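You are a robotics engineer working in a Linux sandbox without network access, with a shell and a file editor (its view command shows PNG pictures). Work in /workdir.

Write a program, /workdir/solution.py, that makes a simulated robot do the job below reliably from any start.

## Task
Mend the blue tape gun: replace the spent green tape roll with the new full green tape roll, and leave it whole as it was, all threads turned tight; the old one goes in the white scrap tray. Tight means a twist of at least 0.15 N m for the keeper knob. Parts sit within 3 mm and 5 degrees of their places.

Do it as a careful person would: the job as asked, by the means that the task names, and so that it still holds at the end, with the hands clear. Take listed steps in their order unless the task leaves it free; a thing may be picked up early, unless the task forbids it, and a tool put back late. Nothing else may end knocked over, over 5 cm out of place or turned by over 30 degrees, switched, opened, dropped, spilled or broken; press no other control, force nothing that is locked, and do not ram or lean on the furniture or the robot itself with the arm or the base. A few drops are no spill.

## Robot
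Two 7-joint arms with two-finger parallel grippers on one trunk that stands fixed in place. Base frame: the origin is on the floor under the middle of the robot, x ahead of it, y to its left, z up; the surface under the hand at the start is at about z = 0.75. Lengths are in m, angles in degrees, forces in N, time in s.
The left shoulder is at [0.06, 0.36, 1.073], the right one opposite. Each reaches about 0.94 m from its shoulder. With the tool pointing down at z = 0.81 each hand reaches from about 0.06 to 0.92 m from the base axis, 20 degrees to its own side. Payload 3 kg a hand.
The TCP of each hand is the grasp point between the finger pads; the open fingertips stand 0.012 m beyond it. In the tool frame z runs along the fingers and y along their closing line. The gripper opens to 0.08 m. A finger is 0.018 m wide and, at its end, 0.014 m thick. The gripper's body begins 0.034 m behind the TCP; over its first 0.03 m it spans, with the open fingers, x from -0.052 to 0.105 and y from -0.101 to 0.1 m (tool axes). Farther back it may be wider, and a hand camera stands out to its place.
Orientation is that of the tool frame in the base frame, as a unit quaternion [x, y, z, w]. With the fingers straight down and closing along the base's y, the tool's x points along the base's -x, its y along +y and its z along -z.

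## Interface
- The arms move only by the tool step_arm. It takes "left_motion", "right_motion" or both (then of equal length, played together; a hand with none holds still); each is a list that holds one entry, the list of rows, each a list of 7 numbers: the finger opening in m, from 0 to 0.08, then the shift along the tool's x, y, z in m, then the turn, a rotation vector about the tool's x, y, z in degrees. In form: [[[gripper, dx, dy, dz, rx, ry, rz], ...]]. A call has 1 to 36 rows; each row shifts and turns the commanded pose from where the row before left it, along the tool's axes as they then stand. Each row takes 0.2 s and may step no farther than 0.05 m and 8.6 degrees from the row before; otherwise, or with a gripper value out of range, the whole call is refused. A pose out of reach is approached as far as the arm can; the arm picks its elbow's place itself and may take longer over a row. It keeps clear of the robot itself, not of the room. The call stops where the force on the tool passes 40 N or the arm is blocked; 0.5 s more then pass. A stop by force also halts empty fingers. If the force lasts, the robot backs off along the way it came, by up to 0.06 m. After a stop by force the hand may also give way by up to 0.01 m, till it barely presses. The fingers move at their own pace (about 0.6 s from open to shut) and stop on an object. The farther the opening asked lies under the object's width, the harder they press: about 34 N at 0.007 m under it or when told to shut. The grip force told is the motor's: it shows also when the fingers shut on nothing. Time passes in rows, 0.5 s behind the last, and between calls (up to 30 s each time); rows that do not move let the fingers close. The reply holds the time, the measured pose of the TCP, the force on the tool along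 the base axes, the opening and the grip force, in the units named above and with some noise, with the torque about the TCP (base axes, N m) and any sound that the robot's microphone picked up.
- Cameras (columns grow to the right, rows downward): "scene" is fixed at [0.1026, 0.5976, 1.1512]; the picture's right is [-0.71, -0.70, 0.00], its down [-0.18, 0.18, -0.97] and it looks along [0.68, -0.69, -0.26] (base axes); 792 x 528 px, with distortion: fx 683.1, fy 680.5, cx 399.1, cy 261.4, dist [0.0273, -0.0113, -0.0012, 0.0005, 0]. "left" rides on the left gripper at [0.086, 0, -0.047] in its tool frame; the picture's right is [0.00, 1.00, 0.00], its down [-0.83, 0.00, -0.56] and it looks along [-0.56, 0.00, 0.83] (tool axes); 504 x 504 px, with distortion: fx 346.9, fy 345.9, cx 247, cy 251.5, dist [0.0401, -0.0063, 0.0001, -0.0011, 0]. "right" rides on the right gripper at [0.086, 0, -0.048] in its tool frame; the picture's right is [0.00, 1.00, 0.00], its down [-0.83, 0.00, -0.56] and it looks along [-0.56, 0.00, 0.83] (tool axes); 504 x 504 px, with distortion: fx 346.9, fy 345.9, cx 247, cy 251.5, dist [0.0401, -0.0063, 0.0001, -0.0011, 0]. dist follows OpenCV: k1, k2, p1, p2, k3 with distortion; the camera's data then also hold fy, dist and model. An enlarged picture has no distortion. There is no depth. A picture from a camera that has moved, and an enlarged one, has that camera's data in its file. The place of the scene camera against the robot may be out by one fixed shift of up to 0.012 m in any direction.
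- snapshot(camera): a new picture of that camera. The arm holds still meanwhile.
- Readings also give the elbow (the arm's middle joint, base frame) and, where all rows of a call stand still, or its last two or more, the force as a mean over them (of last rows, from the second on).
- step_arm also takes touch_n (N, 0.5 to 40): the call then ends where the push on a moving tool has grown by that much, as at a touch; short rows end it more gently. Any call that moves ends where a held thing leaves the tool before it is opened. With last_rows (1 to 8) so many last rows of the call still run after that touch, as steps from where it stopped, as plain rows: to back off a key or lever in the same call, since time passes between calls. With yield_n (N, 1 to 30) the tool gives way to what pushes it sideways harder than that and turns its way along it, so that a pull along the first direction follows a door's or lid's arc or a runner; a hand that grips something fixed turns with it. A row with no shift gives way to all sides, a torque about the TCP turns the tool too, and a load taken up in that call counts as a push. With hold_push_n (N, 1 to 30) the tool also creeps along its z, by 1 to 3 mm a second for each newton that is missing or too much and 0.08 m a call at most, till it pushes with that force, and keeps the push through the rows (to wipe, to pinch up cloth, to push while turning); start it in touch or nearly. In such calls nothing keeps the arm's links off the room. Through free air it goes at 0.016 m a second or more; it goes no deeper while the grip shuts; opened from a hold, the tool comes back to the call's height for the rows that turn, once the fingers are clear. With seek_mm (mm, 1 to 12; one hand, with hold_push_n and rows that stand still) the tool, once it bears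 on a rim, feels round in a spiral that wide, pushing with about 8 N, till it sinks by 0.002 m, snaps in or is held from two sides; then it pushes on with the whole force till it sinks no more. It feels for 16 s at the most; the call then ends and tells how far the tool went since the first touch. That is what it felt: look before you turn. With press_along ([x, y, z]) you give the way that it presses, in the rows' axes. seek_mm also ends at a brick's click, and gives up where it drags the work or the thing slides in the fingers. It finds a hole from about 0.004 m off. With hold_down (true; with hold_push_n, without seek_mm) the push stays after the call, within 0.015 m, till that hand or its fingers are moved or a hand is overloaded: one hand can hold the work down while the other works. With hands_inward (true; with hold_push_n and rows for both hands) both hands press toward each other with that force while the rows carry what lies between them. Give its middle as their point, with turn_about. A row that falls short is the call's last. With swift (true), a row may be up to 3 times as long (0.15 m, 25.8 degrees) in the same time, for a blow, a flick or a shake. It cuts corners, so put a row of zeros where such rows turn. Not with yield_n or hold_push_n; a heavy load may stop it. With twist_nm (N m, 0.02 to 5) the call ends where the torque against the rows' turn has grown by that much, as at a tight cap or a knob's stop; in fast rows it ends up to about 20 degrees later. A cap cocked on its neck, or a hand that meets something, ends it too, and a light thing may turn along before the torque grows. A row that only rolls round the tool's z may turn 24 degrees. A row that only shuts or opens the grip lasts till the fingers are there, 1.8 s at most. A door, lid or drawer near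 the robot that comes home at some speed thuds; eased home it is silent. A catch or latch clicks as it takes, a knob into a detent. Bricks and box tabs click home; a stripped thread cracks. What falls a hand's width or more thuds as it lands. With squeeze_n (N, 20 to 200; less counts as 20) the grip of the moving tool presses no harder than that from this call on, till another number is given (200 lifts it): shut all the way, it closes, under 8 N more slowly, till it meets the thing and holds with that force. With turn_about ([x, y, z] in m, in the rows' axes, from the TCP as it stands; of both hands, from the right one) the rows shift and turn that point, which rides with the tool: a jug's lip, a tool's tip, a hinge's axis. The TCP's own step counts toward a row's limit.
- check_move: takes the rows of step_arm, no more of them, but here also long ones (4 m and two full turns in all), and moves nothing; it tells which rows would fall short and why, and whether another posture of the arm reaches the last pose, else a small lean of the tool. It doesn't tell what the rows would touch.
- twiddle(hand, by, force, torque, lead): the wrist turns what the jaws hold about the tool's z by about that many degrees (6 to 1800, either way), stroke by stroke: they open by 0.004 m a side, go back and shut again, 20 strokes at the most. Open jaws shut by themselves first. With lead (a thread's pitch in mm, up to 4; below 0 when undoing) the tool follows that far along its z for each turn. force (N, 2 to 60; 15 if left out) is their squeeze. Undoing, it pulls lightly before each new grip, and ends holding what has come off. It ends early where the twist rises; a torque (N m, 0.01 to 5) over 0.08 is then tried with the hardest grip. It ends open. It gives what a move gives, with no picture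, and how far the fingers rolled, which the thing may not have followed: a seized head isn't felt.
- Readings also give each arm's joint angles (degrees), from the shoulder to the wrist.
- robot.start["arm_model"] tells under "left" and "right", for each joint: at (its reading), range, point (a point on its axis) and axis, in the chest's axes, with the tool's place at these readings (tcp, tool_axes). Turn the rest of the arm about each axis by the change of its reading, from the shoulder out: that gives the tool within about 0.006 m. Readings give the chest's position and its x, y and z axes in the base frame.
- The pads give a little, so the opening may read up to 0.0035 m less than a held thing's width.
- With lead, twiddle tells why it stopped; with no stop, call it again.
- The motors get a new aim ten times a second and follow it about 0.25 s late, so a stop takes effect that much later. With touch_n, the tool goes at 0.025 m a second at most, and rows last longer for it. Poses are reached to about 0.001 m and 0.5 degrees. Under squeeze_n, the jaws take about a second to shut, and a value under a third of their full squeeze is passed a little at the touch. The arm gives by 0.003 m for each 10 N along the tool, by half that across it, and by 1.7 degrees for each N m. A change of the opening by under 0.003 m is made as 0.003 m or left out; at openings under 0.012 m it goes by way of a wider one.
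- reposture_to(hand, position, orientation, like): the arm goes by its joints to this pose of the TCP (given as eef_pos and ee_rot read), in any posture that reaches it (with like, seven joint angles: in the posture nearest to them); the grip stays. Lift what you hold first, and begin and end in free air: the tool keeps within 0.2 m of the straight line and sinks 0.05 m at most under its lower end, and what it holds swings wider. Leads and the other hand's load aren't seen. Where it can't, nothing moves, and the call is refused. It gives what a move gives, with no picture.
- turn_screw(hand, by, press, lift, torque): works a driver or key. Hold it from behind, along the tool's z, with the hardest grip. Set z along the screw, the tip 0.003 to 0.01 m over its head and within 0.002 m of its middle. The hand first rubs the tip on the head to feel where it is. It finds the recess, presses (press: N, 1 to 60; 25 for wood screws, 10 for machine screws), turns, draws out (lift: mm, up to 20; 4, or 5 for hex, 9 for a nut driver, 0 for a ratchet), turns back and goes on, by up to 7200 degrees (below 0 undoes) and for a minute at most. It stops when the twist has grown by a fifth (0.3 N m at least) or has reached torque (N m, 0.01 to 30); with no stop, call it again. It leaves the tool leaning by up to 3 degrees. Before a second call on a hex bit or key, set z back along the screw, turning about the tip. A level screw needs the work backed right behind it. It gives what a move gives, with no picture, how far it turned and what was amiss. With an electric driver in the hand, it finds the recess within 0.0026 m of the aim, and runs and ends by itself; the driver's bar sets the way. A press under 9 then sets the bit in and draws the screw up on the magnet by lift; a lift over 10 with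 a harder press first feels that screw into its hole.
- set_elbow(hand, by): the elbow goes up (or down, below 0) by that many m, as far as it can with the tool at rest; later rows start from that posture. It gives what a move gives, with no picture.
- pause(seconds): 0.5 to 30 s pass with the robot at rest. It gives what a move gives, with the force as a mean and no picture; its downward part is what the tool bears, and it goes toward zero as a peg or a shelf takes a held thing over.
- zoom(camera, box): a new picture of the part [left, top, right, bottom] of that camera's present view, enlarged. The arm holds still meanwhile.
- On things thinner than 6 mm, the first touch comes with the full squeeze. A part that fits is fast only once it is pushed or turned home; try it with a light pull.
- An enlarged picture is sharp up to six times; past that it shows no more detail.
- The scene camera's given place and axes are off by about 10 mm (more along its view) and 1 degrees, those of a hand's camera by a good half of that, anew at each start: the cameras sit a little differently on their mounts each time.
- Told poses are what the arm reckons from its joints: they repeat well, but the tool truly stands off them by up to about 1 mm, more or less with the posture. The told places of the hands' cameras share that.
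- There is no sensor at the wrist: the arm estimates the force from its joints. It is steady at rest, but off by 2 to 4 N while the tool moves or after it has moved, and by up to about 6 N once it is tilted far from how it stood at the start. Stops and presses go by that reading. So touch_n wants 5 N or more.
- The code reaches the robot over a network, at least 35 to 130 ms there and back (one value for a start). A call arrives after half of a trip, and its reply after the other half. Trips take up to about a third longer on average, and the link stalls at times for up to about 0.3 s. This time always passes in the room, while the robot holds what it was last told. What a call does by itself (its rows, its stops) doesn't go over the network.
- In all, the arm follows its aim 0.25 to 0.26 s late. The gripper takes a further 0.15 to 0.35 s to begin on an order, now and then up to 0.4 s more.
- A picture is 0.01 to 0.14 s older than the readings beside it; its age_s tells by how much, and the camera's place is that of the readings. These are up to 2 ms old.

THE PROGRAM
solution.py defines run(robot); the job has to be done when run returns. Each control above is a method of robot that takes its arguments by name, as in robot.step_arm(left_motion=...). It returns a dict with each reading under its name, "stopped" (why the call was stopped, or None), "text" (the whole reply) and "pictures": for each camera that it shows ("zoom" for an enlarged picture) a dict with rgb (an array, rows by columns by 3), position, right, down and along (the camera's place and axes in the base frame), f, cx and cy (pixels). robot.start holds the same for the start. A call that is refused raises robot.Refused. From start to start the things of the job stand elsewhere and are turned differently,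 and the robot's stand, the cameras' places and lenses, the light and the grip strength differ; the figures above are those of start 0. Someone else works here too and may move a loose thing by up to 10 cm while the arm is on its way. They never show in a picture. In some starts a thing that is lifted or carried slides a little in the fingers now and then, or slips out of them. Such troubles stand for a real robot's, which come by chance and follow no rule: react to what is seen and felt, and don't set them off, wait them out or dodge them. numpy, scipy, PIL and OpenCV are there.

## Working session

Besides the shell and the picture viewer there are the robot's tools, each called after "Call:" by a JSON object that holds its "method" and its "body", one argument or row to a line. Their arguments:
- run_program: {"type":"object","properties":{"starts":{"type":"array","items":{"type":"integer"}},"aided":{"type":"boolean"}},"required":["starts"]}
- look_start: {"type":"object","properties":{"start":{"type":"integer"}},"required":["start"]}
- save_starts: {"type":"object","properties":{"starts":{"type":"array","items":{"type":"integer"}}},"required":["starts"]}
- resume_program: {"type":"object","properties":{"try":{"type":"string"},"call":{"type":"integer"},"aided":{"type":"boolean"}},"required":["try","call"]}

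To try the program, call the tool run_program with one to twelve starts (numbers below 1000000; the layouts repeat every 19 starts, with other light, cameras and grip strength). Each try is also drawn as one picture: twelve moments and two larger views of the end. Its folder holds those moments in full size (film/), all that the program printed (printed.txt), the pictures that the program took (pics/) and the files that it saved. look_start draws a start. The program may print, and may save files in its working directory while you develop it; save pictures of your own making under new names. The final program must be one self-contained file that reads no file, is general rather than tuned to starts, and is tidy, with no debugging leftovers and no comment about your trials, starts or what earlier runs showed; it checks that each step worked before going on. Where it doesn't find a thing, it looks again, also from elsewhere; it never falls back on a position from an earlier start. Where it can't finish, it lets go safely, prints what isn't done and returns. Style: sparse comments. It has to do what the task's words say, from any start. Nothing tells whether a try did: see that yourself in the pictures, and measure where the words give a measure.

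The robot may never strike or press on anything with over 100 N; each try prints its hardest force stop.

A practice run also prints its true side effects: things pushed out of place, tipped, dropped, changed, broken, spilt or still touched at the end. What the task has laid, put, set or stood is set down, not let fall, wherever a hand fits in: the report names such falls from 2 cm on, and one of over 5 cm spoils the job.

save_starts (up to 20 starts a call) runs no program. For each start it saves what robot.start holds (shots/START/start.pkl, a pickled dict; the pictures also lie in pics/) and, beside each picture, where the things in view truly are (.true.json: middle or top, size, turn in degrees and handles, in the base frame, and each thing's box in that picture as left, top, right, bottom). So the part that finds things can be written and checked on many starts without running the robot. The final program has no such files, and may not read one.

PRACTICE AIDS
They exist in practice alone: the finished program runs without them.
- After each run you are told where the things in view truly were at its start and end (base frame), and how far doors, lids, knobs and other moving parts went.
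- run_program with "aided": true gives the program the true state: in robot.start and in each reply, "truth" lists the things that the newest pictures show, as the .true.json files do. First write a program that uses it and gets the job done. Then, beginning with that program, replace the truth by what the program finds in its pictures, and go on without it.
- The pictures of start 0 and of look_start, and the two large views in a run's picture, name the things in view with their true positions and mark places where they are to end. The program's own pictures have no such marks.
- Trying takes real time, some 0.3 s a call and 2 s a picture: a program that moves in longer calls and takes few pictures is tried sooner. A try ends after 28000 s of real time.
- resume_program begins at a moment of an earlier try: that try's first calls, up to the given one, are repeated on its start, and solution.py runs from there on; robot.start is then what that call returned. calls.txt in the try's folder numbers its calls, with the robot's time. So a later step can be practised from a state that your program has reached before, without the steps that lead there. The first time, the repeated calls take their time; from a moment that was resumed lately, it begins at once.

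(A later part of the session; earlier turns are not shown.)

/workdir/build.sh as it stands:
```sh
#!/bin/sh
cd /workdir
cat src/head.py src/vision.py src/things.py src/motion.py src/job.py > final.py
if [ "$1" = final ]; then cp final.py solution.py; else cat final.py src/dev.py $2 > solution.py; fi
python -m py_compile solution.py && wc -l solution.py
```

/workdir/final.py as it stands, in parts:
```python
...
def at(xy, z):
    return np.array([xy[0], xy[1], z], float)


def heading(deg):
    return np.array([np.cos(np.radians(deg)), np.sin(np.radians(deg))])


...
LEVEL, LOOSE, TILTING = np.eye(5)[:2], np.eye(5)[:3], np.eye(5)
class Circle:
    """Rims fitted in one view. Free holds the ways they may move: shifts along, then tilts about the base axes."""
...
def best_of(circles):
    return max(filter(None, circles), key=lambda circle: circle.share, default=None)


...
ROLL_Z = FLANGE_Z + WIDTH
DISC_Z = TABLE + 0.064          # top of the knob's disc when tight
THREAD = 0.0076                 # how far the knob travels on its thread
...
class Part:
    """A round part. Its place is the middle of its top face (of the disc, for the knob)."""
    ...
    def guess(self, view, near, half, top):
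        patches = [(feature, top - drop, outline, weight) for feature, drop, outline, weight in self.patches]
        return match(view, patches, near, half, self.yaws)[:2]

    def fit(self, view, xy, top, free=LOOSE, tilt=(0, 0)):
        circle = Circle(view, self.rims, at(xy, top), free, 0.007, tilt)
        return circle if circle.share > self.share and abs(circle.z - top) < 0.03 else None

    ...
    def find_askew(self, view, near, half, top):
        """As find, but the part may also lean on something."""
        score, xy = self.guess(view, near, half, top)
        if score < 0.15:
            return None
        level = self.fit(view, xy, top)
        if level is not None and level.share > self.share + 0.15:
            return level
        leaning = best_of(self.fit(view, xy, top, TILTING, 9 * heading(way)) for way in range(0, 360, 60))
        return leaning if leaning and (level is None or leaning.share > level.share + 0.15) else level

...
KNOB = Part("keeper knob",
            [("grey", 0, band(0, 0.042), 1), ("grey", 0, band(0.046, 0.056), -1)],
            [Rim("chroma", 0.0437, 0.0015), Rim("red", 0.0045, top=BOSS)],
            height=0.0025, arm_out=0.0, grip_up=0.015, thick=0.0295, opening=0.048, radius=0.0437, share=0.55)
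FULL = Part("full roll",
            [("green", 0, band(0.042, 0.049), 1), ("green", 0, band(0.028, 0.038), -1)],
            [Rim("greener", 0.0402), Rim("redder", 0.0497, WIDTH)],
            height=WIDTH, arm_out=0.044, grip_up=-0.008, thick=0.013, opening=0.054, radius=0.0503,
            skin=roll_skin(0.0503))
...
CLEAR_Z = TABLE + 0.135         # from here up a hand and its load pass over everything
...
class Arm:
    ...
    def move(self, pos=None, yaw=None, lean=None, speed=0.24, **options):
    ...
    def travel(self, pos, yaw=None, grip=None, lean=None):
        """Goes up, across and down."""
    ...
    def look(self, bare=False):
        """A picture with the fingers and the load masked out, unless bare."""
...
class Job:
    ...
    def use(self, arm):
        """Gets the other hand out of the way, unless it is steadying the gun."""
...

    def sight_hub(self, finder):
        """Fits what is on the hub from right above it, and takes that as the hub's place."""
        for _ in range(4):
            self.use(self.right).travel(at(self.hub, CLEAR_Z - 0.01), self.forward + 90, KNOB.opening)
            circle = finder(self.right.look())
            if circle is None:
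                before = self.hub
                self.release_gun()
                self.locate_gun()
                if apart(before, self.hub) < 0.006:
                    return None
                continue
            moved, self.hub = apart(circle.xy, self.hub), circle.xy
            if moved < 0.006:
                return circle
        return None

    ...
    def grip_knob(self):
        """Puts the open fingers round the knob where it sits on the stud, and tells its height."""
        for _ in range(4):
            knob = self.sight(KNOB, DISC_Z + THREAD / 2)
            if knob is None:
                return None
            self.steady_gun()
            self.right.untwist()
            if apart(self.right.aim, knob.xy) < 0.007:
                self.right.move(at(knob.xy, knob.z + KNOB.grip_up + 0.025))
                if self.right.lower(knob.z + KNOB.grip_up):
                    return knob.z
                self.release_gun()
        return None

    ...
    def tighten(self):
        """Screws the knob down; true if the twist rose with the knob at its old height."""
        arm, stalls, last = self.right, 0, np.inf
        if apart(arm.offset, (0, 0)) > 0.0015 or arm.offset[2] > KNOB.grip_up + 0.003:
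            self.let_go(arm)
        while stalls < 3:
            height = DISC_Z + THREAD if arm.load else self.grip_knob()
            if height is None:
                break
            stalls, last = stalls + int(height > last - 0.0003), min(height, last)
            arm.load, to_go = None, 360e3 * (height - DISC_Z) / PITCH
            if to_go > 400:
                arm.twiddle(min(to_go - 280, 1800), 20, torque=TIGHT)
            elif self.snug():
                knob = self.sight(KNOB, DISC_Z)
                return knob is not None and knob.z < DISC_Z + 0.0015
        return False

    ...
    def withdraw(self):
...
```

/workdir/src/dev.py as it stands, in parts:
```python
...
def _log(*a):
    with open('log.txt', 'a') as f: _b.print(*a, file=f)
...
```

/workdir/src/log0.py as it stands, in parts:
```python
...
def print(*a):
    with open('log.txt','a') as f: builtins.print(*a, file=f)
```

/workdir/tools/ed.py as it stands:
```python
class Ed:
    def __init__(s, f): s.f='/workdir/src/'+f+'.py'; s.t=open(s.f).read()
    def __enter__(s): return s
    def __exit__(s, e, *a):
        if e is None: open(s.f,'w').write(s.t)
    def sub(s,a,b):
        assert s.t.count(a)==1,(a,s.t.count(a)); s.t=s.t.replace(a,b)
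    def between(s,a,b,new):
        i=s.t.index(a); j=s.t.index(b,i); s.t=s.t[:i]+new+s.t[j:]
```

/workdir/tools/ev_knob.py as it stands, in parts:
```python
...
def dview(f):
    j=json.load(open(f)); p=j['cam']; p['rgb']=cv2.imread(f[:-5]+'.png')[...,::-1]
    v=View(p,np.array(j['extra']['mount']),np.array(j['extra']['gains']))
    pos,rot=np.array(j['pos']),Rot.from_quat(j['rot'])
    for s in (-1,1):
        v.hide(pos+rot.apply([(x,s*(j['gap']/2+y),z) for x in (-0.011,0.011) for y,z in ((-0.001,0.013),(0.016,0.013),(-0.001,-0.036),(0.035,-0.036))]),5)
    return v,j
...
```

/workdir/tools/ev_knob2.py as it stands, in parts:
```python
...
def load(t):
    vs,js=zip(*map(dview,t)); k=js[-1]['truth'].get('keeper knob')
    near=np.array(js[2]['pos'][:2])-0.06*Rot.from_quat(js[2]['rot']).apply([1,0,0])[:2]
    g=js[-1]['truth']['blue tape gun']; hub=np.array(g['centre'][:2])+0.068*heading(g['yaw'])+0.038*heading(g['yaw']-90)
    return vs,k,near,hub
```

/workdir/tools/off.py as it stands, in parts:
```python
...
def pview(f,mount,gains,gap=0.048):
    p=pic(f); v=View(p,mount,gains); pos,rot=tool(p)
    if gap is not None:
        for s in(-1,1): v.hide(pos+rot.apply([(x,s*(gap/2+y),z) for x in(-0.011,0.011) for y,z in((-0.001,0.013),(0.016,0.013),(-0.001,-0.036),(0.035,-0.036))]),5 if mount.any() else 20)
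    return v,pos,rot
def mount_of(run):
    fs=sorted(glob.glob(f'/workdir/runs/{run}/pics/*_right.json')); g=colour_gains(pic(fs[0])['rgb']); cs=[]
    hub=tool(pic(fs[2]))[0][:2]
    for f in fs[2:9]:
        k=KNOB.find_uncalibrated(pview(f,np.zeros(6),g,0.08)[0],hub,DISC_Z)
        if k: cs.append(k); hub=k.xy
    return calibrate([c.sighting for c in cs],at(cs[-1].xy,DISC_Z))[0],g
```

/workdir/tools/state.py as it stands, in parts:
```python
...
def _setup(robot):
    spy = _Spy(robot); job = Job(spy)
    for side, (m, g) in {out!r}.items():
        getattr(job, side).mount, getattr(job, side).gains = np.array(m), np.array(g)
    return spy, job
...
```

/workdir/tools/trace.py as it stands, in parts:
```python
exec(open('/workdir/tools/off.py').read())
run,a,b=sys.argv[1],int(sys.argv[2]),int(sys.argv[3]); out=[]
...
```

View /workdir/view/k153.png

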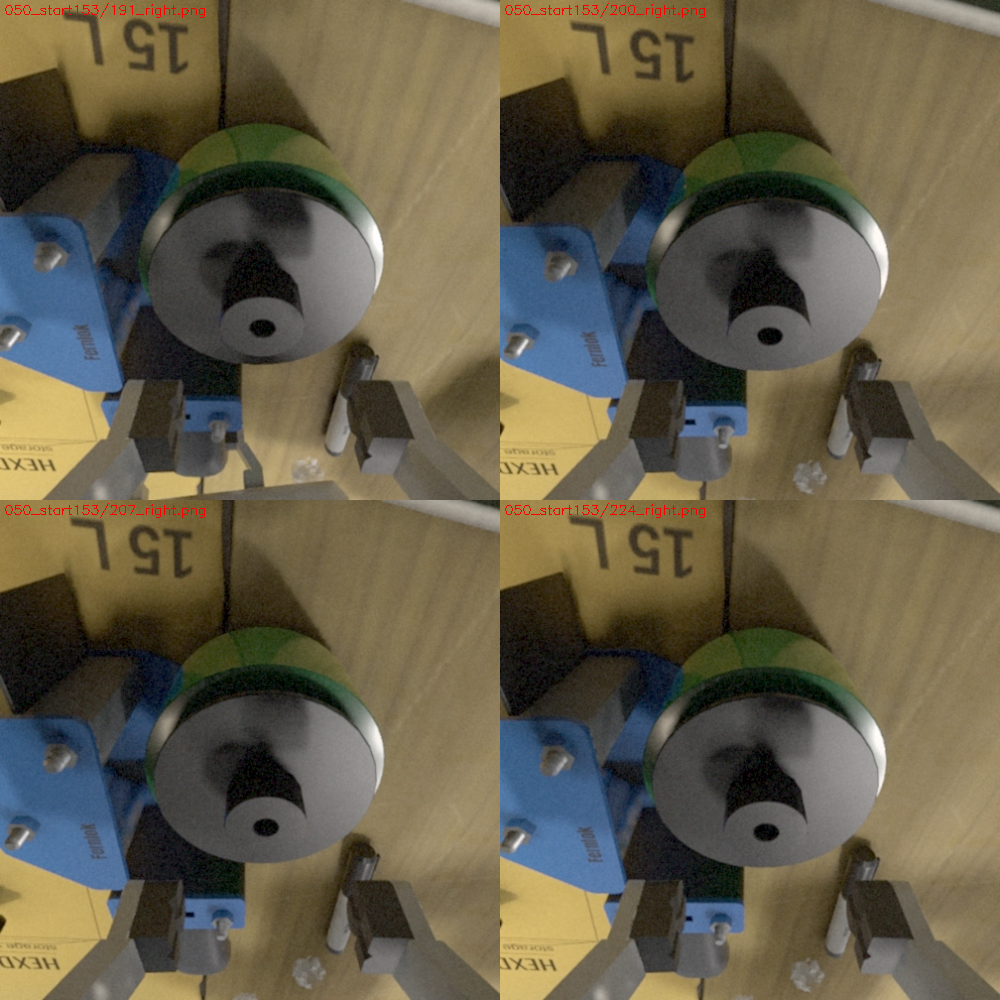

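```bash
cd /workdir && cat > /tmp/e1.py <<'EOF'
import sys; sys.path.insert(0,'tools')
from ed import Ed
with Ed('things') as e:
    e.between('    def fit(self, view, xy, top','    def find_uncalibrated','''    def fit(self, view, xy, top, free=LOOSE, tilt=(0, 0), reach=0.007):
        circle = Circle(view, self.rims, at(xy, top), free, reach, tilt)
        return circle if circle.share > self.share and abs(circle.z - top) < 0.03 else None

    def fit_narrowly(self, view, xy, top, free=LOOSE):
        """Short searches from all round, for when a shadow's edge lures the wide one away."""
        return best_of(self.fit(view, xy + 0.004 * heading(way), top, free, reach=0.003) for way in range(0, 360, 60))

    def find(self, view, near, half, top, free=LOOSE):
        score, xy = self.guess(view, near, half, top)
        return (self.fit(view, xy, top, free) or self.fit_narrowly(view, xy, top, free)) if score > 0.3 else None

''')
EOF
python /tmp/e1.py && cat > tools/t153.py <<'EOF'
exec(open('/workdir/tools/off.py').read())
m,g=mount_of('050_start153')
for n in (191,200,207,224):
    v,pos,rot=pview(f'/workdir/runs/050_start153/pics/{n}_right.json',m,g)
    t0=time.time()
    for top in (DISC_Z+THREAD/2,DISC_Z):
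        s,xy=KNOB.guess(v,pos[:2],0.02,top)
        c=KNOB.find(v,pos[:2],0.02,top)
        print(n,pos,'guess',round(s,2),xy,c and (c.centre,round(c.share,2)),round(time.time()-t0,2))
EOF
python tools/t153.py; nproc; python - <<'EOF'
import json,glob,collections
c=collections.Counter()
for f in glob.glob('/workdir/runs/*/d*_right.json'):
    j=json.load(open(f)); w=j.get('extra',{}).get('where','')
    if w.endswith('sight_hub'): c['/'.join(w.split('/')[-4:]),bool(j['truth'])]+=1
for k,v in sorted(c.items()): print(k,v)
EOF
```

```text
191 [ 0.7586 -0.1469  0.8755] guess 0.62 [ 0.7586 -0.1529] (array([ 0.7593, -0.149 ,  0.822 ]), np.float64(0.77)) 0.06
191 [ 0.7586 -0.1469  0.8755] guess 0.54 [ 0.7566 -0.1549] None 0.25
200 [ 0.7617 -0.1498  0.8751] guess 0.62 [ 0.7577 -0.1538] (array([ 0.7593, -0.1491,  0.8223]), np.float64(0.74)) 0.17
200 [ 0.7617 -0.1498  0.8751] guess 0.56 [ 0.7577 -0.1558] None 0.34
207 [ 0.7603 -0.149   0.8781] guess 0.63 [ 0.7583 -0.153 ] (array([ 0.7595, -0.1493,  0.8224]), np.float64(0.74)) 0.21
207 [ 0.7603 -0.149   0.8781] guess 0.55 [ 0.7563 -0.155 ] None 0.37
224 [ 0.7601 -0.1486  0.8753] guess 0.64 [ 0.7581 -0.1526] (array([ 0.7595, -0.149 ,  0.8219]), np.float64(0.73)) 0.06
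224 [ 0.7601 -0.1486  0.8753] guess 0.56 [ 0.7581 -0.1546] None 0.23
2
('grip_knob/sight/sight_hub', True) 1
('mount_full_roll/seat_roll/sight/sight_hub', False) 12
('mount_full_roll/seat_roll/sight/sight_hub', True) 31
('mount_full_roll/sight_flange/sight_hub', True) 7
('mount_full_roll/sight_hub', False) 14
('mount_full_roll/sight_hub', True) 28
('refit_knob/sight/sight_hub', False) 12
('refit_knob/sight/sight_hub', True) 37
('refit_knob/tighten/sight/sight_hub', False) 12
('refit_knob/tighten/sight/sight_hub', True) 32
('scrap_spent_roll/sight/sight_hub', False) 12
('scrap_spent_roll/sight/sight_hub', True) 40
('tighten/grip_knob/sight/sight_hub', False) 30
('tighten/grip_knob/sight/sight_hub', True) 82
('tighten/sight/sight_hub', True) 1
('unscrew/grip_knob/sight/sight_hub', False) 43
('unscrew/grip_knob/sight/sight_hub', True) 126
```

```bash
cd /workdir && cat > tools/ev_narrow.py <<'EOF'
exec(open('/workdir/tools/ev_knob.py').read().split('def triples')[0])
import collections
half=int(sys.argv[1])
fs=sorted(glob.glob('/workdir/runs/*/d*_right.json'))
out=collections.defaultdict(list)
k=0
for f in fs:
    j=json.load(open(f)); w=j.get('extra',{}).get('where','')
    if not w.endswith('sight_hub') or not np.any(j['extra']['mount']): continue
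    k+=1
    if k%2!=half: continue
    v,j=dview(f); pos=np.array(j['pos'])
    kind='knob' if 'grip_knob' in w or 'tighten' in w else 'full' if 'seat_roll' in w or w.endswith('refit_knob/sight/sight_hub') else 'spent' if 'scrap' in w else 'flange'
    for part,top,free in ((KNOB,DISC_Z+THREAD/2,LOOSE),(FULL,ROLL_Z,LOOSE)):
        if part is FULL and kind=='knob': continue
        s,xy=part.guess(v,pos[:2],0.02,top)
        if s<=0.3: out[kind,part.name,'noguess'].append(f); continue
        a=part.fit(v,xy,top,free); b=part.fit_narrowly(v,xy,top,free)
        key=(kind,part.name,'wide' if a else '-','narrow' if b else '-')
        out[key].append((f[14:],round(s,2),a and round(a.share,2),b and round(b.share,2),a and b and round(float(np.linalg.norm(a.centre-b.centre))*1e3,1)))
for k,v in sorted(out.items()):
    print(k,len(v))
    if len(k)==4:
        if k[2]=='wide' and k[3]=='narrow': print('    worst',sorted(v,key=lambda r:-r[4])[:3], 'lowest', sorted(v,key=lambda r:r[2])[:3])
        elif len(v)<8 or k[3]=='narrow': print('    ',v[:6])
EOF
(OMP_NUM_THREADS=1 python tools/ev_narrow.py 0 > /tmp/n0.txt & OMP_NUM_THREADS=1 python tools/ev_narrow.py 1 > /tmp/n1.txt; wait); sed 's/np.float64//g' /tmp/n0.txt /tmp/n1.txt | cut -c1-420
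```

```text
Traceback (most recent call last):
  File "/workdir/tools/ev_narrow.py", line 12, in <module>
    v,j=dview(f); pos=np.array(j['pos'])
        ~~~~~^^^
  File "<string>", line 7, in dview
KeyError: 'gains'
Traceback (most recent call last):
  File "/workdir/tools/ev_narrow.py", line 12, in <module>
    v,j=dview(f); pos=np.array(j['pos'])
        ~~~~~^^^
  File "<string>", line 7, in dview
KeyError: 'gains'
```

```bash
cd /workdir && sed -i "s/or not np.any(j\['extra'\]\['mount'\]): continue/or 'gains' not in j['extra'] or not np.any(j['extra']['mount']): continue/" tools/ev_narrow.py && (OMP_NUM_THREADS=1 python tools/ev_narrow.py 0 > /tmp/n0.txt & OMP_NUM_THREADS=1 python tools/ev_narrow.py 1 > /tmp/n1.txt; wait); sed 's/np.float64//g' /tmp/n0.txt /tmp/n1.txt | cut -c1-420
```

```text
('flange', 'full roll', 'noguess') 26
('flange', 'keeper knob', '-', '-') 25
('flange', 'keeper knob', 'noguess') 1
('full', 'full roll', 'wide', 'narrow') 40
    worst [('016_start42/d139_right.json', 1.0, (0.98), (0.98), 0.0), ('016_start43/d133_right.json', 0.98, (0.97), (0.97), 0.0), ('016_start45/d133_right.json', 1.0, (0.95), (0.95), 0.0)] lowest [('046_start142/d235_right.json', 0.81, (0.89), (0.89), 0.0), ('033_start119/d146_right.json', 0.99, (0.91), (0.91), 0.0), ('032_start104/d159_right.json', 0.99, (0.92), (0.92), 0.0)]
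('full', 'keeper knob', '-', '-') 40
('knob', 'keeper knob', '-', '-') 1
     [('046_start142/d085_right.json', 0.34, None, None, None)]
('knob', 'keeper knob', 'wide', 'narrow') 140
    worst [('031_start109/d011_right.json', 0.69, (0.98), (0.98), 0.1), ('016_start41/d036_right.json', 0.74, (0.88), (0.88), 0.0), ('016_start42/d031_right.json', 0.78, (0.92), (0.92), 0.0)] lowest [('032_start106/d211_right.json', 0.68, (0.76), (0.76), 0.0), ('032_start111/d169_right.json', 0.78, (0.76), (0.75), 0.0), ('030_start109/d198_right.json', 0.59, (0.79), (0.79), 0.0)]
('spent', 'full roll', 'noguess') 16
('spent', 'keeper knob', '-', '-') 16
('flange', 'full roll', 'noguess') 16
('flange', 'keeper knob', '-', '-') 15
('flange', 'keeper knob', 'noguess') 1
('full', 'full roll', 'wide', 'narrow') 42
    worst [('016_start42/d127_right.json', 0.94, (0.93), (0.93), 0.0), ('016_start43/d121_right.json', 0.98, (0.94), (0.94), 0.0), ('016_start45/d121_right.json', 0.98, (0.93), (0.93), 0.0)] lowest [('046_start134/d152_right.json', 0.89, (0.9), (0.9), 0.0), ('033_start119/d134_right.json', 1.0, (0.91), (0.91), 0.0), ('032_start104/d171_right.json', 1.0, (0.92), (0.92), 0.0)]
('full', 'keeper knob', '-', '-') 42
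('knob', 'keeper knob', 'wide', 'narrow') 137
    worst [('032_start106/d209_right.json', 0.69, (0.77), (0.77), 0.1), ('033_start114/d188_right.json', 0.72, (0.86), (0.86), 0.1), ('016_start41/d031_right.json', 0.72, (0.88), (0.88), 0.0)] lowest [('046_start142/d111_right.json', 0.59, (0.75), (0.75), 0.0), ('032_start106/d209_right.json', 0.69, (0.77), (0.77), 0.1), ('046_start137/d168_right.json', 0.67, (0.78), (0.78), 0.0)]
('spent', 'full roll', 'noguess') 28
('spent', 'keeper knob', '-', '-') 28
```

```bash
cd /workdir && cat > /tmp/e2.py <<'EOF'
import sys; sys.path.insert(0,'tools')
from ed import Ed
with Ed('things') as e:
    e.between('    def fit_narrowly','    def find_uncalibrated','''    def fit_firmly(self, view, xy, top, free=LOOSE):
        """Follows a poor fit with short searches from all round, as a shadow's edge may have lured it away."""
        wide = self.fit(view, xy, top, free)
        if wide is not None and wide.share > self.share + 0.15:
            return wide
        narrow = [self.fit(view, xy + 0.004 * heading(way), top, free, reach=0.003) for way in range(0, 360, 60)]
        return best_of([wide] + narrow)

    def find(self, view, near, half, top, free=LOOSE):
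        score, xy = self.guess(view, near, half, top)
        return self.fit_firmly(view, xy, top, free) if score > 0.3 else None

''')
    e.sub('level = self.fit(view, xy, top)\n','level = self.fit_firmly(view, xy, top)\n')
with Ed('job') as e:
    e.sub('''    def sight_hub(self, finder):
        """Fits what is on the hub from right above it, and takes that as the hub's place."""
        for _ in range(4):
            self.use(self.right).travel(at(self.hub, CLEAR_Z - 0.01), self.forward + 90, KNOB.opening)
            circle = finder(self.right.look())
''','''    def look_at_hub(self, finder):
        """Looks from right above the hub; from other sides too, should glare or shadow spoil the view."""
        for turn in (90, 135, 55):
            self.use(self.right).travel(at(self.hub, CLEAR_Z - 0.01), self.forward + turn, KNOB.opening)
            circle = finder(self.right.look())
            if circle is not None:
                return circle
        return None

    def sight_hub(self, finder):
        """Fits what is on the hub, and takes that as the hub's place."""
        for _ in range(4):
            circle = self.look_at_hub(finder)
''')
    e.sub('self.right.move(at(knob.xy, knob.z + KNOB.grip_up + 0.025))','self.right.move(at(knob.xy, knob.z + KNOB.grip_up + 0.025), self.forward + 90)')
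    e.sub('if to_go > 400:','if to_go > (900 if stalls else 400):')
    e.sub('knob.z < DISC_Z + 0.0015','knob.z < DISC_Z + 0.003')
EOF
python /tmp/e2.py && python tools/t153.py && ls runs/050_start151 runs/050_start151/film | head -40; grep -n "" runs/050_start151/calls.txt | sed -n '1,3p' | cut -c1-200
```

```text
191 [ 0.7586 -0.1469  0.8755] guess 0.62 [ 0.7586 -0.1529] (array([ 0.7593, -0.149 ,  0.822 ]), np.float64(0.77)) 0.06
191 [ 0.7586 -0.1469  0.8755] guess 0.54 [ 0.7566 -0.1549] None 0.24
200 [ 0.7617 -0.1498  0.8751] guess 0.62 [ 0.7577 -0.1538] (array([ 0.7593, -0.1491,  0.8223]), np.float64(0.74)) 0.17
200 [ 0.7617 -0.1498  0.8751] guess 0.56 [ 0.7577 -0.1558] None 0.33
207 [ 0.7603 -0.149   0.8781] guess 0.63 [ 0.7583 -0.153 ] (array([ 0.7595, -0.1493,  0.8224]), np.float64(0.74)) 0.18
207 [ 0.7603 -0.149   0.8781] guess 0.55 [ 0.7563 -0.155 ] None 0.38
224 [ 0.7601 -0.1486  0.8753] guess 0.64 [ 0.7581 -0.1526] (array([ 0.7595, -0.149 ,  0.8219]), np.float64(0.73)) 0.06
224 [ 0.7601 -0.1486  0.8753] guess 0.56 [ 0.7581 -0.1546] None 0.23
runs/050_start151:
calls.txt
film
film.png
pics
printed.txt
solution.py

runs/050_start151/film:
00_0s.png
01_26s.png
02_45s.png
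03_234s.png
04_279s.png
05_346s.png
06_408s.png
07_506s.png
08_597s.png
09_851s.png
10_1089s.png
11_1340s.png
1:1 2.2 s step_arm
2:2 3.1 s step_arm
3:3 3.2 s snapshot
```

View /workdir/runs/050_start151/film.png

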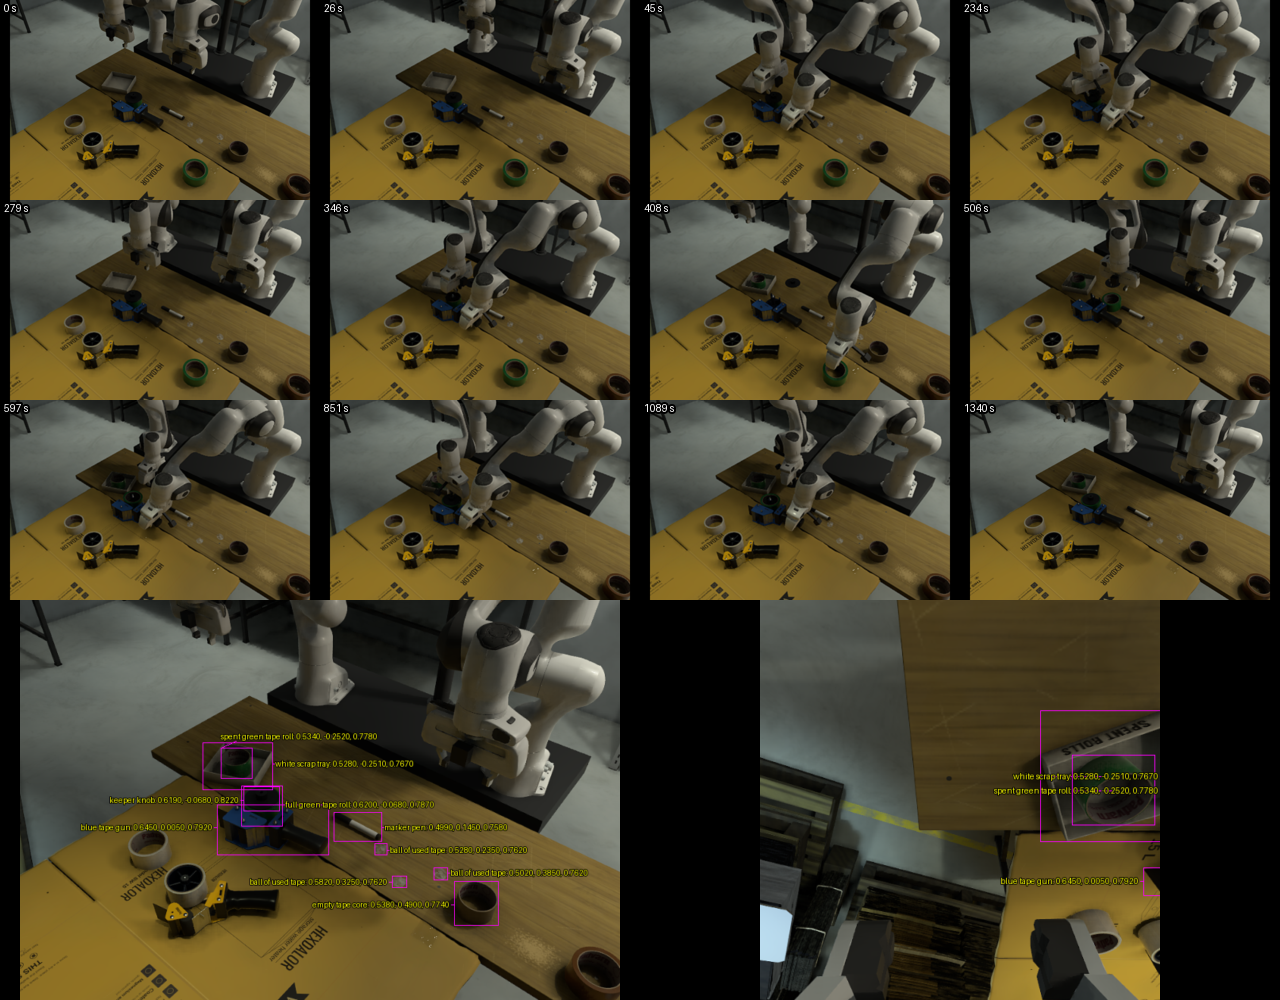

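```bash
cd /workdir && ./build.sh dev && awk 'length>120{print FILENAME": "FNR}' src/{head,vision,things,motion,job}.py
```

```text
1310 solution.py
```

Call:
{"method": "run_program", "body": {
  "starts": [153,151]
}}

```text
start 153: the program ran to its end; ended at 631 s after 205 calls; force stops 0; side effects: none; picture: runs/052_start153/film.png
truly, at the start (base frame, m): blue tape gun middle [0.793, -0.078, 0.792], turned -84.0 degrees; full green tape roll middle [0.898, 0.238, 0.774], turned -100.0 degrees; keeper knob middle [0.762, -0.149, 0.822], turned -84.0 degrees; spent green tape roll middle [0.762, -0.149, 0.787], turned -84.0 degrees; white scrap tray top [0.714, -0.323, 0.754], turned -98.0 degrees; white scrap tray middle [0.714, -0.323, 0.767], turned -98.0 degrees; ball of used tape middle [0.652, 0.285, 0.762], turned -90.0 degrees; ball of used tape middle [0.678, 0.135, 0.762], turned 10.0 degrees; ball of used tape middle [0.732, 0.225, 0.762], turned -40.0 degrees; marker pen middle [0.665, 0.02, 0.759], turned -86.0 degrees; empty tape core middle [0.688, 0.39, 0.774], turned -50.0 degrees
truly, at the end (base frame, m): blue tape gun middle [0.789, -0.081, 0.792], turned -86.0 degrees; full green tape roll middle [0.757, -0.15, 0.787], turned 21.0 degrees; keeper knob middle [0.756, -0.151, 0.822], turned 162.0 degrees; spent green tape roll middle [0.722, -0.324, 0.778], turned -83.0 degrees; white scrap tray top [0.714, -0.323, 0.754], turned -98.0 degrees; empty tape core middle [0.688, 0.39, 0.774], turned -50.0 degrees; ball of used tape middle [0.652, 0.285, 0.762], turned -90.0 degrees; ball of used tape middle [0.732, 0.225, 0.762], turned -40.0 degrees; ball of used tape middle [0.678, 0.135, 0.762],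 turned 10.0 degrees; white scrap tray middle [0.714, -0.323, 0.767], turned -98.0 degrees; half used brown tape roll middle [0.697, 0.645, 0.774], turned -90.0 degrees
truly, parts that move: tape turns from 0 (shut) to 75 (open) degrees: 0 at the start, 0 to 0 on the way, 0 at the end; tape turns from 0 (shut) to 75 (open) degrees: 0 at the start, 0 to 0 on the way, 0 at the end; tape turns from 0 (shut) to 75 (open) degrees: 0 at the start, 0 to 0 on the way, 0 at the end; tape turns from 0 (shut) to 75 (open) degrees: 0 at the start, 0 to 0 on the way, 0 at the end; tape turns from 0 (shut) to 75 (open) degrees: 0 at the start, 0 to 0 on the way, 0 at the end; tape turns from 0 (shut) to 75 (open) degrees: 0 at the start, 0 to 0 on the way, 0 at the end; tape gun brake nut turns from 0 (shut) to 180 (open) degrees: 0 at the start, 0 to 0 on the way, 0 at the end; tape turns from 0 (shut) to 75 (open) degrees: 0 at the start, 0 to 0 on the way, 0 at the end

start 151: the program ran to its end; ended at 658 s after 234 calls; force stops 0; side effects: none; picture: runs/052_start151/film.png
truly, at the start (base frame, m): blue tape gun middle [0.636, 0.003, 0.792], turned -87.0 degrees; full green tape roll middle [0.743, 0.407, 0.774], turned -65.0 degrees; keeper knob middle [0.601, -0.066, 0.822], turned -87.0 degrees; spent green tape roll middle [0.601, -0.066, 0.787], turned -87.0 degrees; white scrap tray top [0.528, -0.251, 0.754], turned -67.0 degrees; white scrap tray middle [0.528, -0.251, 0.767], turned -67.0 degrees; ball of used tape middle [0.528, 0.235, 0.762], turned 10.0 degrees; marker pen middle [0.515, 0.12, 0.759], turned -86.0 degrees; ball of used tape middle [0.582, 0.325, 0.762], turned -40.0 degrees; ball of used tape middle [0.502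, 0.385, 0.762], turned -90.0 degrees; tape middle [0.843, -0.176, 0.774], turned to 0.0 degrees (shut 0.0, open 75.0); tape middle [0.844, -0.163, 0.774], turned to 0.0 degrees (shut 0.0, open 75.0); tape middle [0.849, -0.151, 0.774], turned to 0.0 degrees (shut 0.0, open 75.0); tape middle [0.857, -0.142, 0.774], turned to 0.0 degrees (shut 0.0, open 75.0); tape middle [0.87, -0.215, 0.774], turned to 0.0 degrees (shut 0.0, open 75.0); tape middle [0.867, -0.134, 0.774], turned to 0.0 degrees (shut 0.0, open 75.0)
truly, at the end (base frame, m): blue tape gun middle [0.632, -0.003, 0.792], turned -90.0 degrees; full green tape roll middle [0.594, -0.07, 0.787], turned -110.0 degrees; keeper knob middle [0.594, -0.071, 0.822], turned -143.0 degrees; spent green tape roll middle [0.535, -0.252, 0.778], turned -86.0 degrees; white scrap tray top [0.528, -0.251, 0.754], turned -67.0 degrees; ball of used tape middle [0.502, 0.385, 0.762], turned -90.0 degrees; empty tape core middle [0.538, 0.49, 0.774], turned -50.0 degrees; ball of used tape middle [0.582, 0.325, 0.762], turned -40.0 degrees; ball of used tape middle [0.528, 0.235, 0.762], turned 10.0 degrees; white scrap tray middle [0.528, -0.251, 0.767], turned -67.0 degrees; marker pen middle [0.515, 0.12, 0.759], turned -86.0 degrees
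truly, parts that move: tape turns from 0 (shut) to 75 (open) degrees: 0 at the start, 0 to 0 on the way, 0 at the end; tape turns from 0 (shut) to 75 (open) degrees: 0 at the start, 0 to 0 on the way, 0 at the end; tape turns from 0 (shut) to 75 (open) degrees: 0 at the start, 0 to 0 on the way, 0 at the end; tape turns from 0 (shut) to 75 (open) degrees: 0 at the start, 0 to 0 on the way, 0 at the end; tape turns from 0 (shut) to 75 (open) degrees: 0 at the start, 0 to 0 on the way, 0 at the end; tape turns from 0 (shut) to 75 (open) degrees: 0 at the start, 0 to 0 on the way, 0 at the end; tape turns from 0 (shut) to 75 (open) degrees: 0 at the start, 0 to 0 on the way, 0 at the end; tape turns from 0 (shut) to 75 (open) degrees: 0 at the start, 0 to 0 on the way, 0 at the end
```

```bash
cd /workdir; grep -n "grip_knob/sight\|tighten/sight" -A8 runs/052_start153/log.txt | grep "circle\|look" | cut -c1-150 | tail -32; echo; grep -c "" runs/052_start151/log.txt; grep -n "left the\|thud\|slid" runs/052_start151/log.txt | cut -c1-260
```

```text
83: 29 r step t=47.8 [ 0.7642 -0.1501  0.8858] F [ 1.1 -0.2  0.2] Mz 0.12 gap 0.048 0.0 J-10,52,38,77,-33,62,-64   [remove_knob/unscrew/grip_knob/sigh
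84: 30 r step t=48.6 [ 0.7644 -0.1498  0.876 ] F [-1.1 -1.  -1.8] Mz 0.01 gap 0.048 0.1 J-10,53,37,77,-34,61,-64   [remove_knob/unscrew/grip_knob/sigh
85: 31 look right [remove_knob/unscrew/grip_knob/sight/sight_hub/look_at_hub] 
87-         circle chroma [ 0.7628 -0.1486  0.8146] share 0.91 slant 0.0
91: 35 r step t=123.6 [ 0.7632 -0.1481  0.874 ] F [ 1.3 -0.1 -2.7] Mz -0.01 gap 0.0486 0.1 J2,48,20,79,-18,57,-71   [remove_knob/unscrew/grip_knob/sig
92: 36 look right [remove_knob/unscrew/grip_knob/sight/sight_hub/look_at_hub] 
94-         circle chroma [ 0.7637 -0.1493  0.8172] share 0.89 slant 0.0
98: 40 r step t=199.2 [ 0.7634 -0.1494  0.8752] F [ 1.6  0.1 -1.4] Mz 0.02 gap 0.0481 0.0 J4,47,17,79,-15,56,-73   [remove_knob/unscrew/grip_knob/sigh
99: 41 look right [remove_knob/unscrew/grip_knob/sight/sight_hub/look_at_hub] 
101-         circle chroma [ 0.7636 -0.1498  0.8205] share 0.88 slant 0.0
316:172 r step t=509.5 [ 0.7611 -0.149   0.8756] F [ 1.9  0.4 -0.8] Mz 0.0 gap 0.0479 0.1 J2,47,20,79,-17,56,-70   [refit_knob/tighten/grip_knob/sight
317:173 look right [refit_knob/tighten/grip_knob/sight/sight_hub/look_at_hub] 
319-         circle chroma [ 0.759  -0.1507  0.8183] share 0.79 slant 0.0
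323:177 r step t=581.8 [ 0.7598 -0.1509  0.8743] F [-0.8  0.6 -1.2] Mz -0.05 gap 0.0482 0.1 J2,47,19,80,-17,56,-71   [refit_knob/tighten/grip_knob/sig
324:178 look right [refit_knob/tighten/grip_knob/sight/sight_hub/look_at_hub] 
326-         circle chroma [ 0.7577 -0.1517  0.815 ] share 0.85 slant 0.0
346:198 r step t=619.1 [ 0.7575 -0.1512  0.8751] F [-0.2  0.4 -1.2] Mz 0.03 gap 0.0479 0.1 J3,46,19,81,-16,56,-71   [refit_knob/tighten/sight/sight_hu
347:199 look right [refit_knob/tighten/sight/sight_hub/look_at_hub] 
349-         circle chroma [ 0.7564 -0.151   0.8148] share 0.90 slant 0.0

379
231:123 r step t=363.3 [0.3554 0.0024 0.8806] F [ 0.1  0.8 -1.1] Mz -0.04 gap 0.0 15.7 J-28,28,75,141,-45,40,-58  ['stopped in row 8 (right hand): the held thing left the tool; the commanded pose is now the measured one'] [mount_full_roll/pick]
262:146 r step t=398.6 [ 0.5512 -0.0687  0.8847] F [-1.   2.2 -1. ] Mz 0.15 gap 0.0132 22.6 J-28,38,62,120,-46,50,-31   [mount_full_roll/slide_on_hub/carry]
263:147 look right [mount_full_roll/slide_on_hub/sits_square] 
268:148 r step t=399.6 [ 0.5518 -0.0694  0.8843] F [-0.9  2.  -1. ] Mz 0.11 gap 0.0132 22.9 J-28,38,61,120,-46,50,-31   [mount_full_roll/slide_on_hub/carry]
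269:149 look right [mount_full_roll/slide_on_hub] 
271:150 r step t=401.5 [ 0.5522 -0.0695  0.853 ] F [-0.1  2.8 -1.7] Mz 0.08 gap 0.0132 22.9 J-26,42,58,119,-50,48,-29   [mount_full_roll/slide_on_hub]
272:151 r step t=404.5 [ 0.5529 -0.0692  0.8035] F [-0.6  1.6  0.3] Mz 0.21 gap 0.0132 22.7 J-21,46,52,118,-55,44,-26 {'touch_n': 15} ["stopped in row 8 (right hand): the force on the tool changed by as much as was asked; the commanded pose now lies on the row
273:152 r step t=405.9 [ 0.5529 -0.0692  0.8035] F [-1.   1.7  0.5] Mz 0.27 gap 0.0291 0.0 J-21,46,52,118,-55,44,-26   [mount_full_roll/slide_on_hub/let_go]
274:153 r step t=407.6 [ 0.5526 -0.0699  0.8846] F [-1.7  1.5 -2.2] Mz 0.19 gap 0.0291 0.1 J-28,38,61,120,-45,49,-32   [mount_full_roll/slide_on_hub/let_go]
```

```bash
cd /workdir && cat tools/state.py; ls exp; tail -25 exp/$(ls -t exp | head -1); sed -n '308,316p' runs/052_start153/log.txt | cut -c1-230
```

```text
import sys, json, glob
run=sys.argv[1]; out={}
for f in sorted(glob.glob(f'/workdir/runs/{run}/d*.json')):
    j=json.load(open(f)); out[j['side']]=(j['extra']['mount'],j['extra']['gains'])
print(f'''
def _setup(robot):
    spy = _Spy(robot); job = Job(spy)
    for side, (m, g) in {out!r}.items():
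        getattr(job, side).mount, getattr(job, side).gains = np.array(m), np.array(g)
    return spy, job
''')
a.py
b.py
b0.py
c.py
c0.py
d.py
d0.py
dropk.py
e.py
k.py
k0.py
peek.py
s116.py
s117.py
s121.py
s142.py
t.py

def _setup(robot):
    spy = _Spy(robot); job = Job(spy)
    for side, (m, g) in {'right': ([0.0008250046140917945, 0.003589518394996367, 0.0017613217208625846, -0.0032350979227548197, 0.0029966643959649392, -0.009704996377305918], [1.0288541666666666, 1.0, 0.9495652173913044]), 'left': ([0.0, 0.0, 0.0, 0.0, 0.0, 0.0], [1.0069230769230768, 1.0, 1.0104347826086957])}.items():
        getattr(job, side).mount, getattr(job, side).gains = np.array(m), np.array(g)
    return spy, job

def run(robot):
    spy, job = _setup(robot)
    job.hub, job.forward, job.steadied = np.array([0.7582, -0.1823]), -4.0, True
    job.seen[KNOB] = np.array([0.7556, -0.1836]); job.knob_spot = np.array([0.551, -0.206])
    try:
        job.park_knob()
    finally:
        job.withdraw()
       sits_square True [-0.0007 -0.0004  0.0139]
165 r step t=433.5 [ 0.759  -0.1497  0.8838] F [-1.2 -0.1 -0.6] Mz 0.05 gap 0.0286 42.5 J-3,48,27,80,-23,58,-68   [refit_knob/set_on_stud/carry]
166 r step t=434.4 [ 0.7528 -0.15    0.8551] F [ 1.5 -0.4 -3.2] Mz -0.03 gap 0.0286 42.3 J-3,49,26,82,-24,55,-67   [refit_knob/set_on_stud]
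167 r step t=435.9 [ 0.7534 -0.1502  0.8412] F [0.7 0.  0.5] Mz 0.09 gap 0.0286 43.0 J-3,51,26,81,-24,54,-67 {'touch_n': 6} ["stopped in row 3 (right hand): the force on the tool changed by as much as was asked; the commanded pose
168 r step t=436.7 [ 0.7531 -0.1502  0.8443] F [-0.7 -0.7  1. ] Mz -0.01 gap 0.0286 43.0 J-3,50,26,82,-24,54,-67   [refit_knob/set_on_stud]
169 r step t=437.5 [ 0.7598 -0.1499  0.8443] F [ 0.7 -1.6 -3.1] Mz -0.01 gap 0.0286 43.3 J-2,52,26,79,-24,55,-68   [refit_knob/set_on_stud]
170 r step t=438.7 [ 0.7606 -0.1501  0.8355] F [-1.3 -1.5  0.3] Mz 0.09 gap 0.0286 43.5 J-2,52,25,79,-24,54,-68 {'touch_n': 6} ["stopped in row 2 (right hand): the force on the tool changed by as much as was asked; the commanded p
171 r twid t=503.7 [ 0.7585 -0.1503  0.8322] F [ 1.  -0.6 -0.4] Mz 0.14 gap 0.0448 0.2 J28,50,-15,81,14,51,104 {'by': 1800, 'force': 20, 'lead': 1.25, 'torque': 0.27} ['fingers rolled: 1090.0', 'strokes: 7'] [refit_knob/tighten]
172 r step t=509.5 [ 0.7611 -0.149   0.8756] F [ 1.9  0.4 -0.8] Mz 0.0 gap 0.0479 0.1 J2,47,20,79,-17,56,-70   [refit_knob/tighten/grip_knob/sight/sight_hub/look_at_hub]
```

```bash
cd /workdir && python tools/state.py 052_start153 > exp/s153.py && grep -n "match blue" runs/052_start153/log.txt | tail -1 && cat >> exp/s153.py <<'EOF'
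def run(robot):
    spy, job = _setup(robot)
    job.hub, job.forward, job.steadied = np.array([0.759, -0.1503]), FORWARD, True
    job.seen[KNOB] = job.hub; job.knob_spot = np.array([0.551, -0.206])
    real, n = Part.find, [0]
    def find(self, *a):
        n[0] += 1; out = real(self, *a)
        return None if n[0] in (1, 2, 4) else out
    Part.find = find
    try:
        _log('tight', job.tighten())
    finally:
        job.withdraw()
EOF
f=$(grep "match blue" runs/052_start153/log.txt | tail -1 | awk '{print $NF}'); sed -i "s/FORWARD/$f/" exp/s153.py; ./build.sh dev exp/s153.py
```

```text
277:         match blue 0.93 [ 0.7608 -0.1517] 6.0
1330 solution.py
```

Call:
{"method": "resume_program", "body": {
  "try": "052_start153",
  "call": 171
}}

```text
start 153: the program ran to its end; ended at 637 s after 36 calls; force stops 0; side effects: none; picture: runs/053_start153/film.png
truly, at the start (base frame, m): blue tape gun middle [0.793, -0.078, 0.792], turned -84.0 degrees; full green tape roll middle [0.898, 0.238, 0.774], turned -100.0 degrees; keeper knob middle [0.762, -0.149, 0.822], turned -84.0 degrees; spent green tape roll middle [0.762, -0.149, 0.787], turned -84.0 degrees; white scrap tray top [0.714, -0.323, 0.754], turned -98.0 degrees; white scrap tray middle [0.714, -0.323, 0.767], turned -98.0 degrees; ball of used tape middle [0.652, 0.285, 0.762], turned -90.0 degrees; ball of used tape middle [0.678, 0.135, 0.762], turned 10.0 degrees; ball of used tape middle [0.732, 0.225, 0.762], turned -40.0 degrees; marker pen middle [0.665, 0.02, 0.759], turned -86.0 degrees; empty tape core middle [0.688, 0.39, 0.774], turned -50.0 degrees
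truly, at the end (base frame, m): blue tape gun middle [0.789, -0.081, 0.792], turned -86.0 degrees; full green tape roll middle [0.756, -0.15, 0.787], turned 20.0 degrees; keeper knob middle [0.755, -0.15, 0.822], turned 162.0 degrees; spent green tape roll middle [0.722, -0.324, 0.778], turned -83.0 degrees; white scrap tray top [0.714, -0.323, 0.754], turned -98.0 degrees; empty tape core middle [0.688, 0.39, 0.774], turned -50.0 degrees; ball of used tape middle [0.652, 0.285, 0.762], turned -90.0 degrees; ball of used tape middle [0.732, 0.225, 0.762], turned -40.0 degrees; ball of used tape middle [0.678, 0.135, 0.762], turned 10.0 degrees; white scrap tray middle [0.714, -0.323, 0.767], turned -98.0 degrees; half used brown tape roll middle [0.697, 0.645, 0.774], turned -90.0 degrees
truly, parts that move: tape turns from 0 (shut) to 75 (open) degrees: 0 at the start, 0 to 0 on the way, 0 at the end; tape turns from 0 (shut) to 75 (open) degrees: 0 at the start, 0 to 0 on the way, 0 at the end; tape turns from 0 (shut) to 75 (open) degrees: 0 at the start, 0 to 0 on the way, 0 at the end; tape turns from 0 (shut) to 75 (open) degrees: 0 at the start, 0 to 0 on the way, 0 at the end; tape turns from 0 (shut) to 75 (open) degrees: 0 at the start, 0 to 0 on the way, 0 at the end; tape turns from 0 (shut) to 75 (open) degrees: 0 at the start, 0 to 0 on the way, 0 at the end; tape turns from 0 (shut) to 75 (open) degrees: 0 at the start, 0 to 0 on the way, 0 at the end; tape turns from 0 (shut) to 75 (open) degrees: 0 at the start, 0 to 0 on the way, 0 at the end
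```

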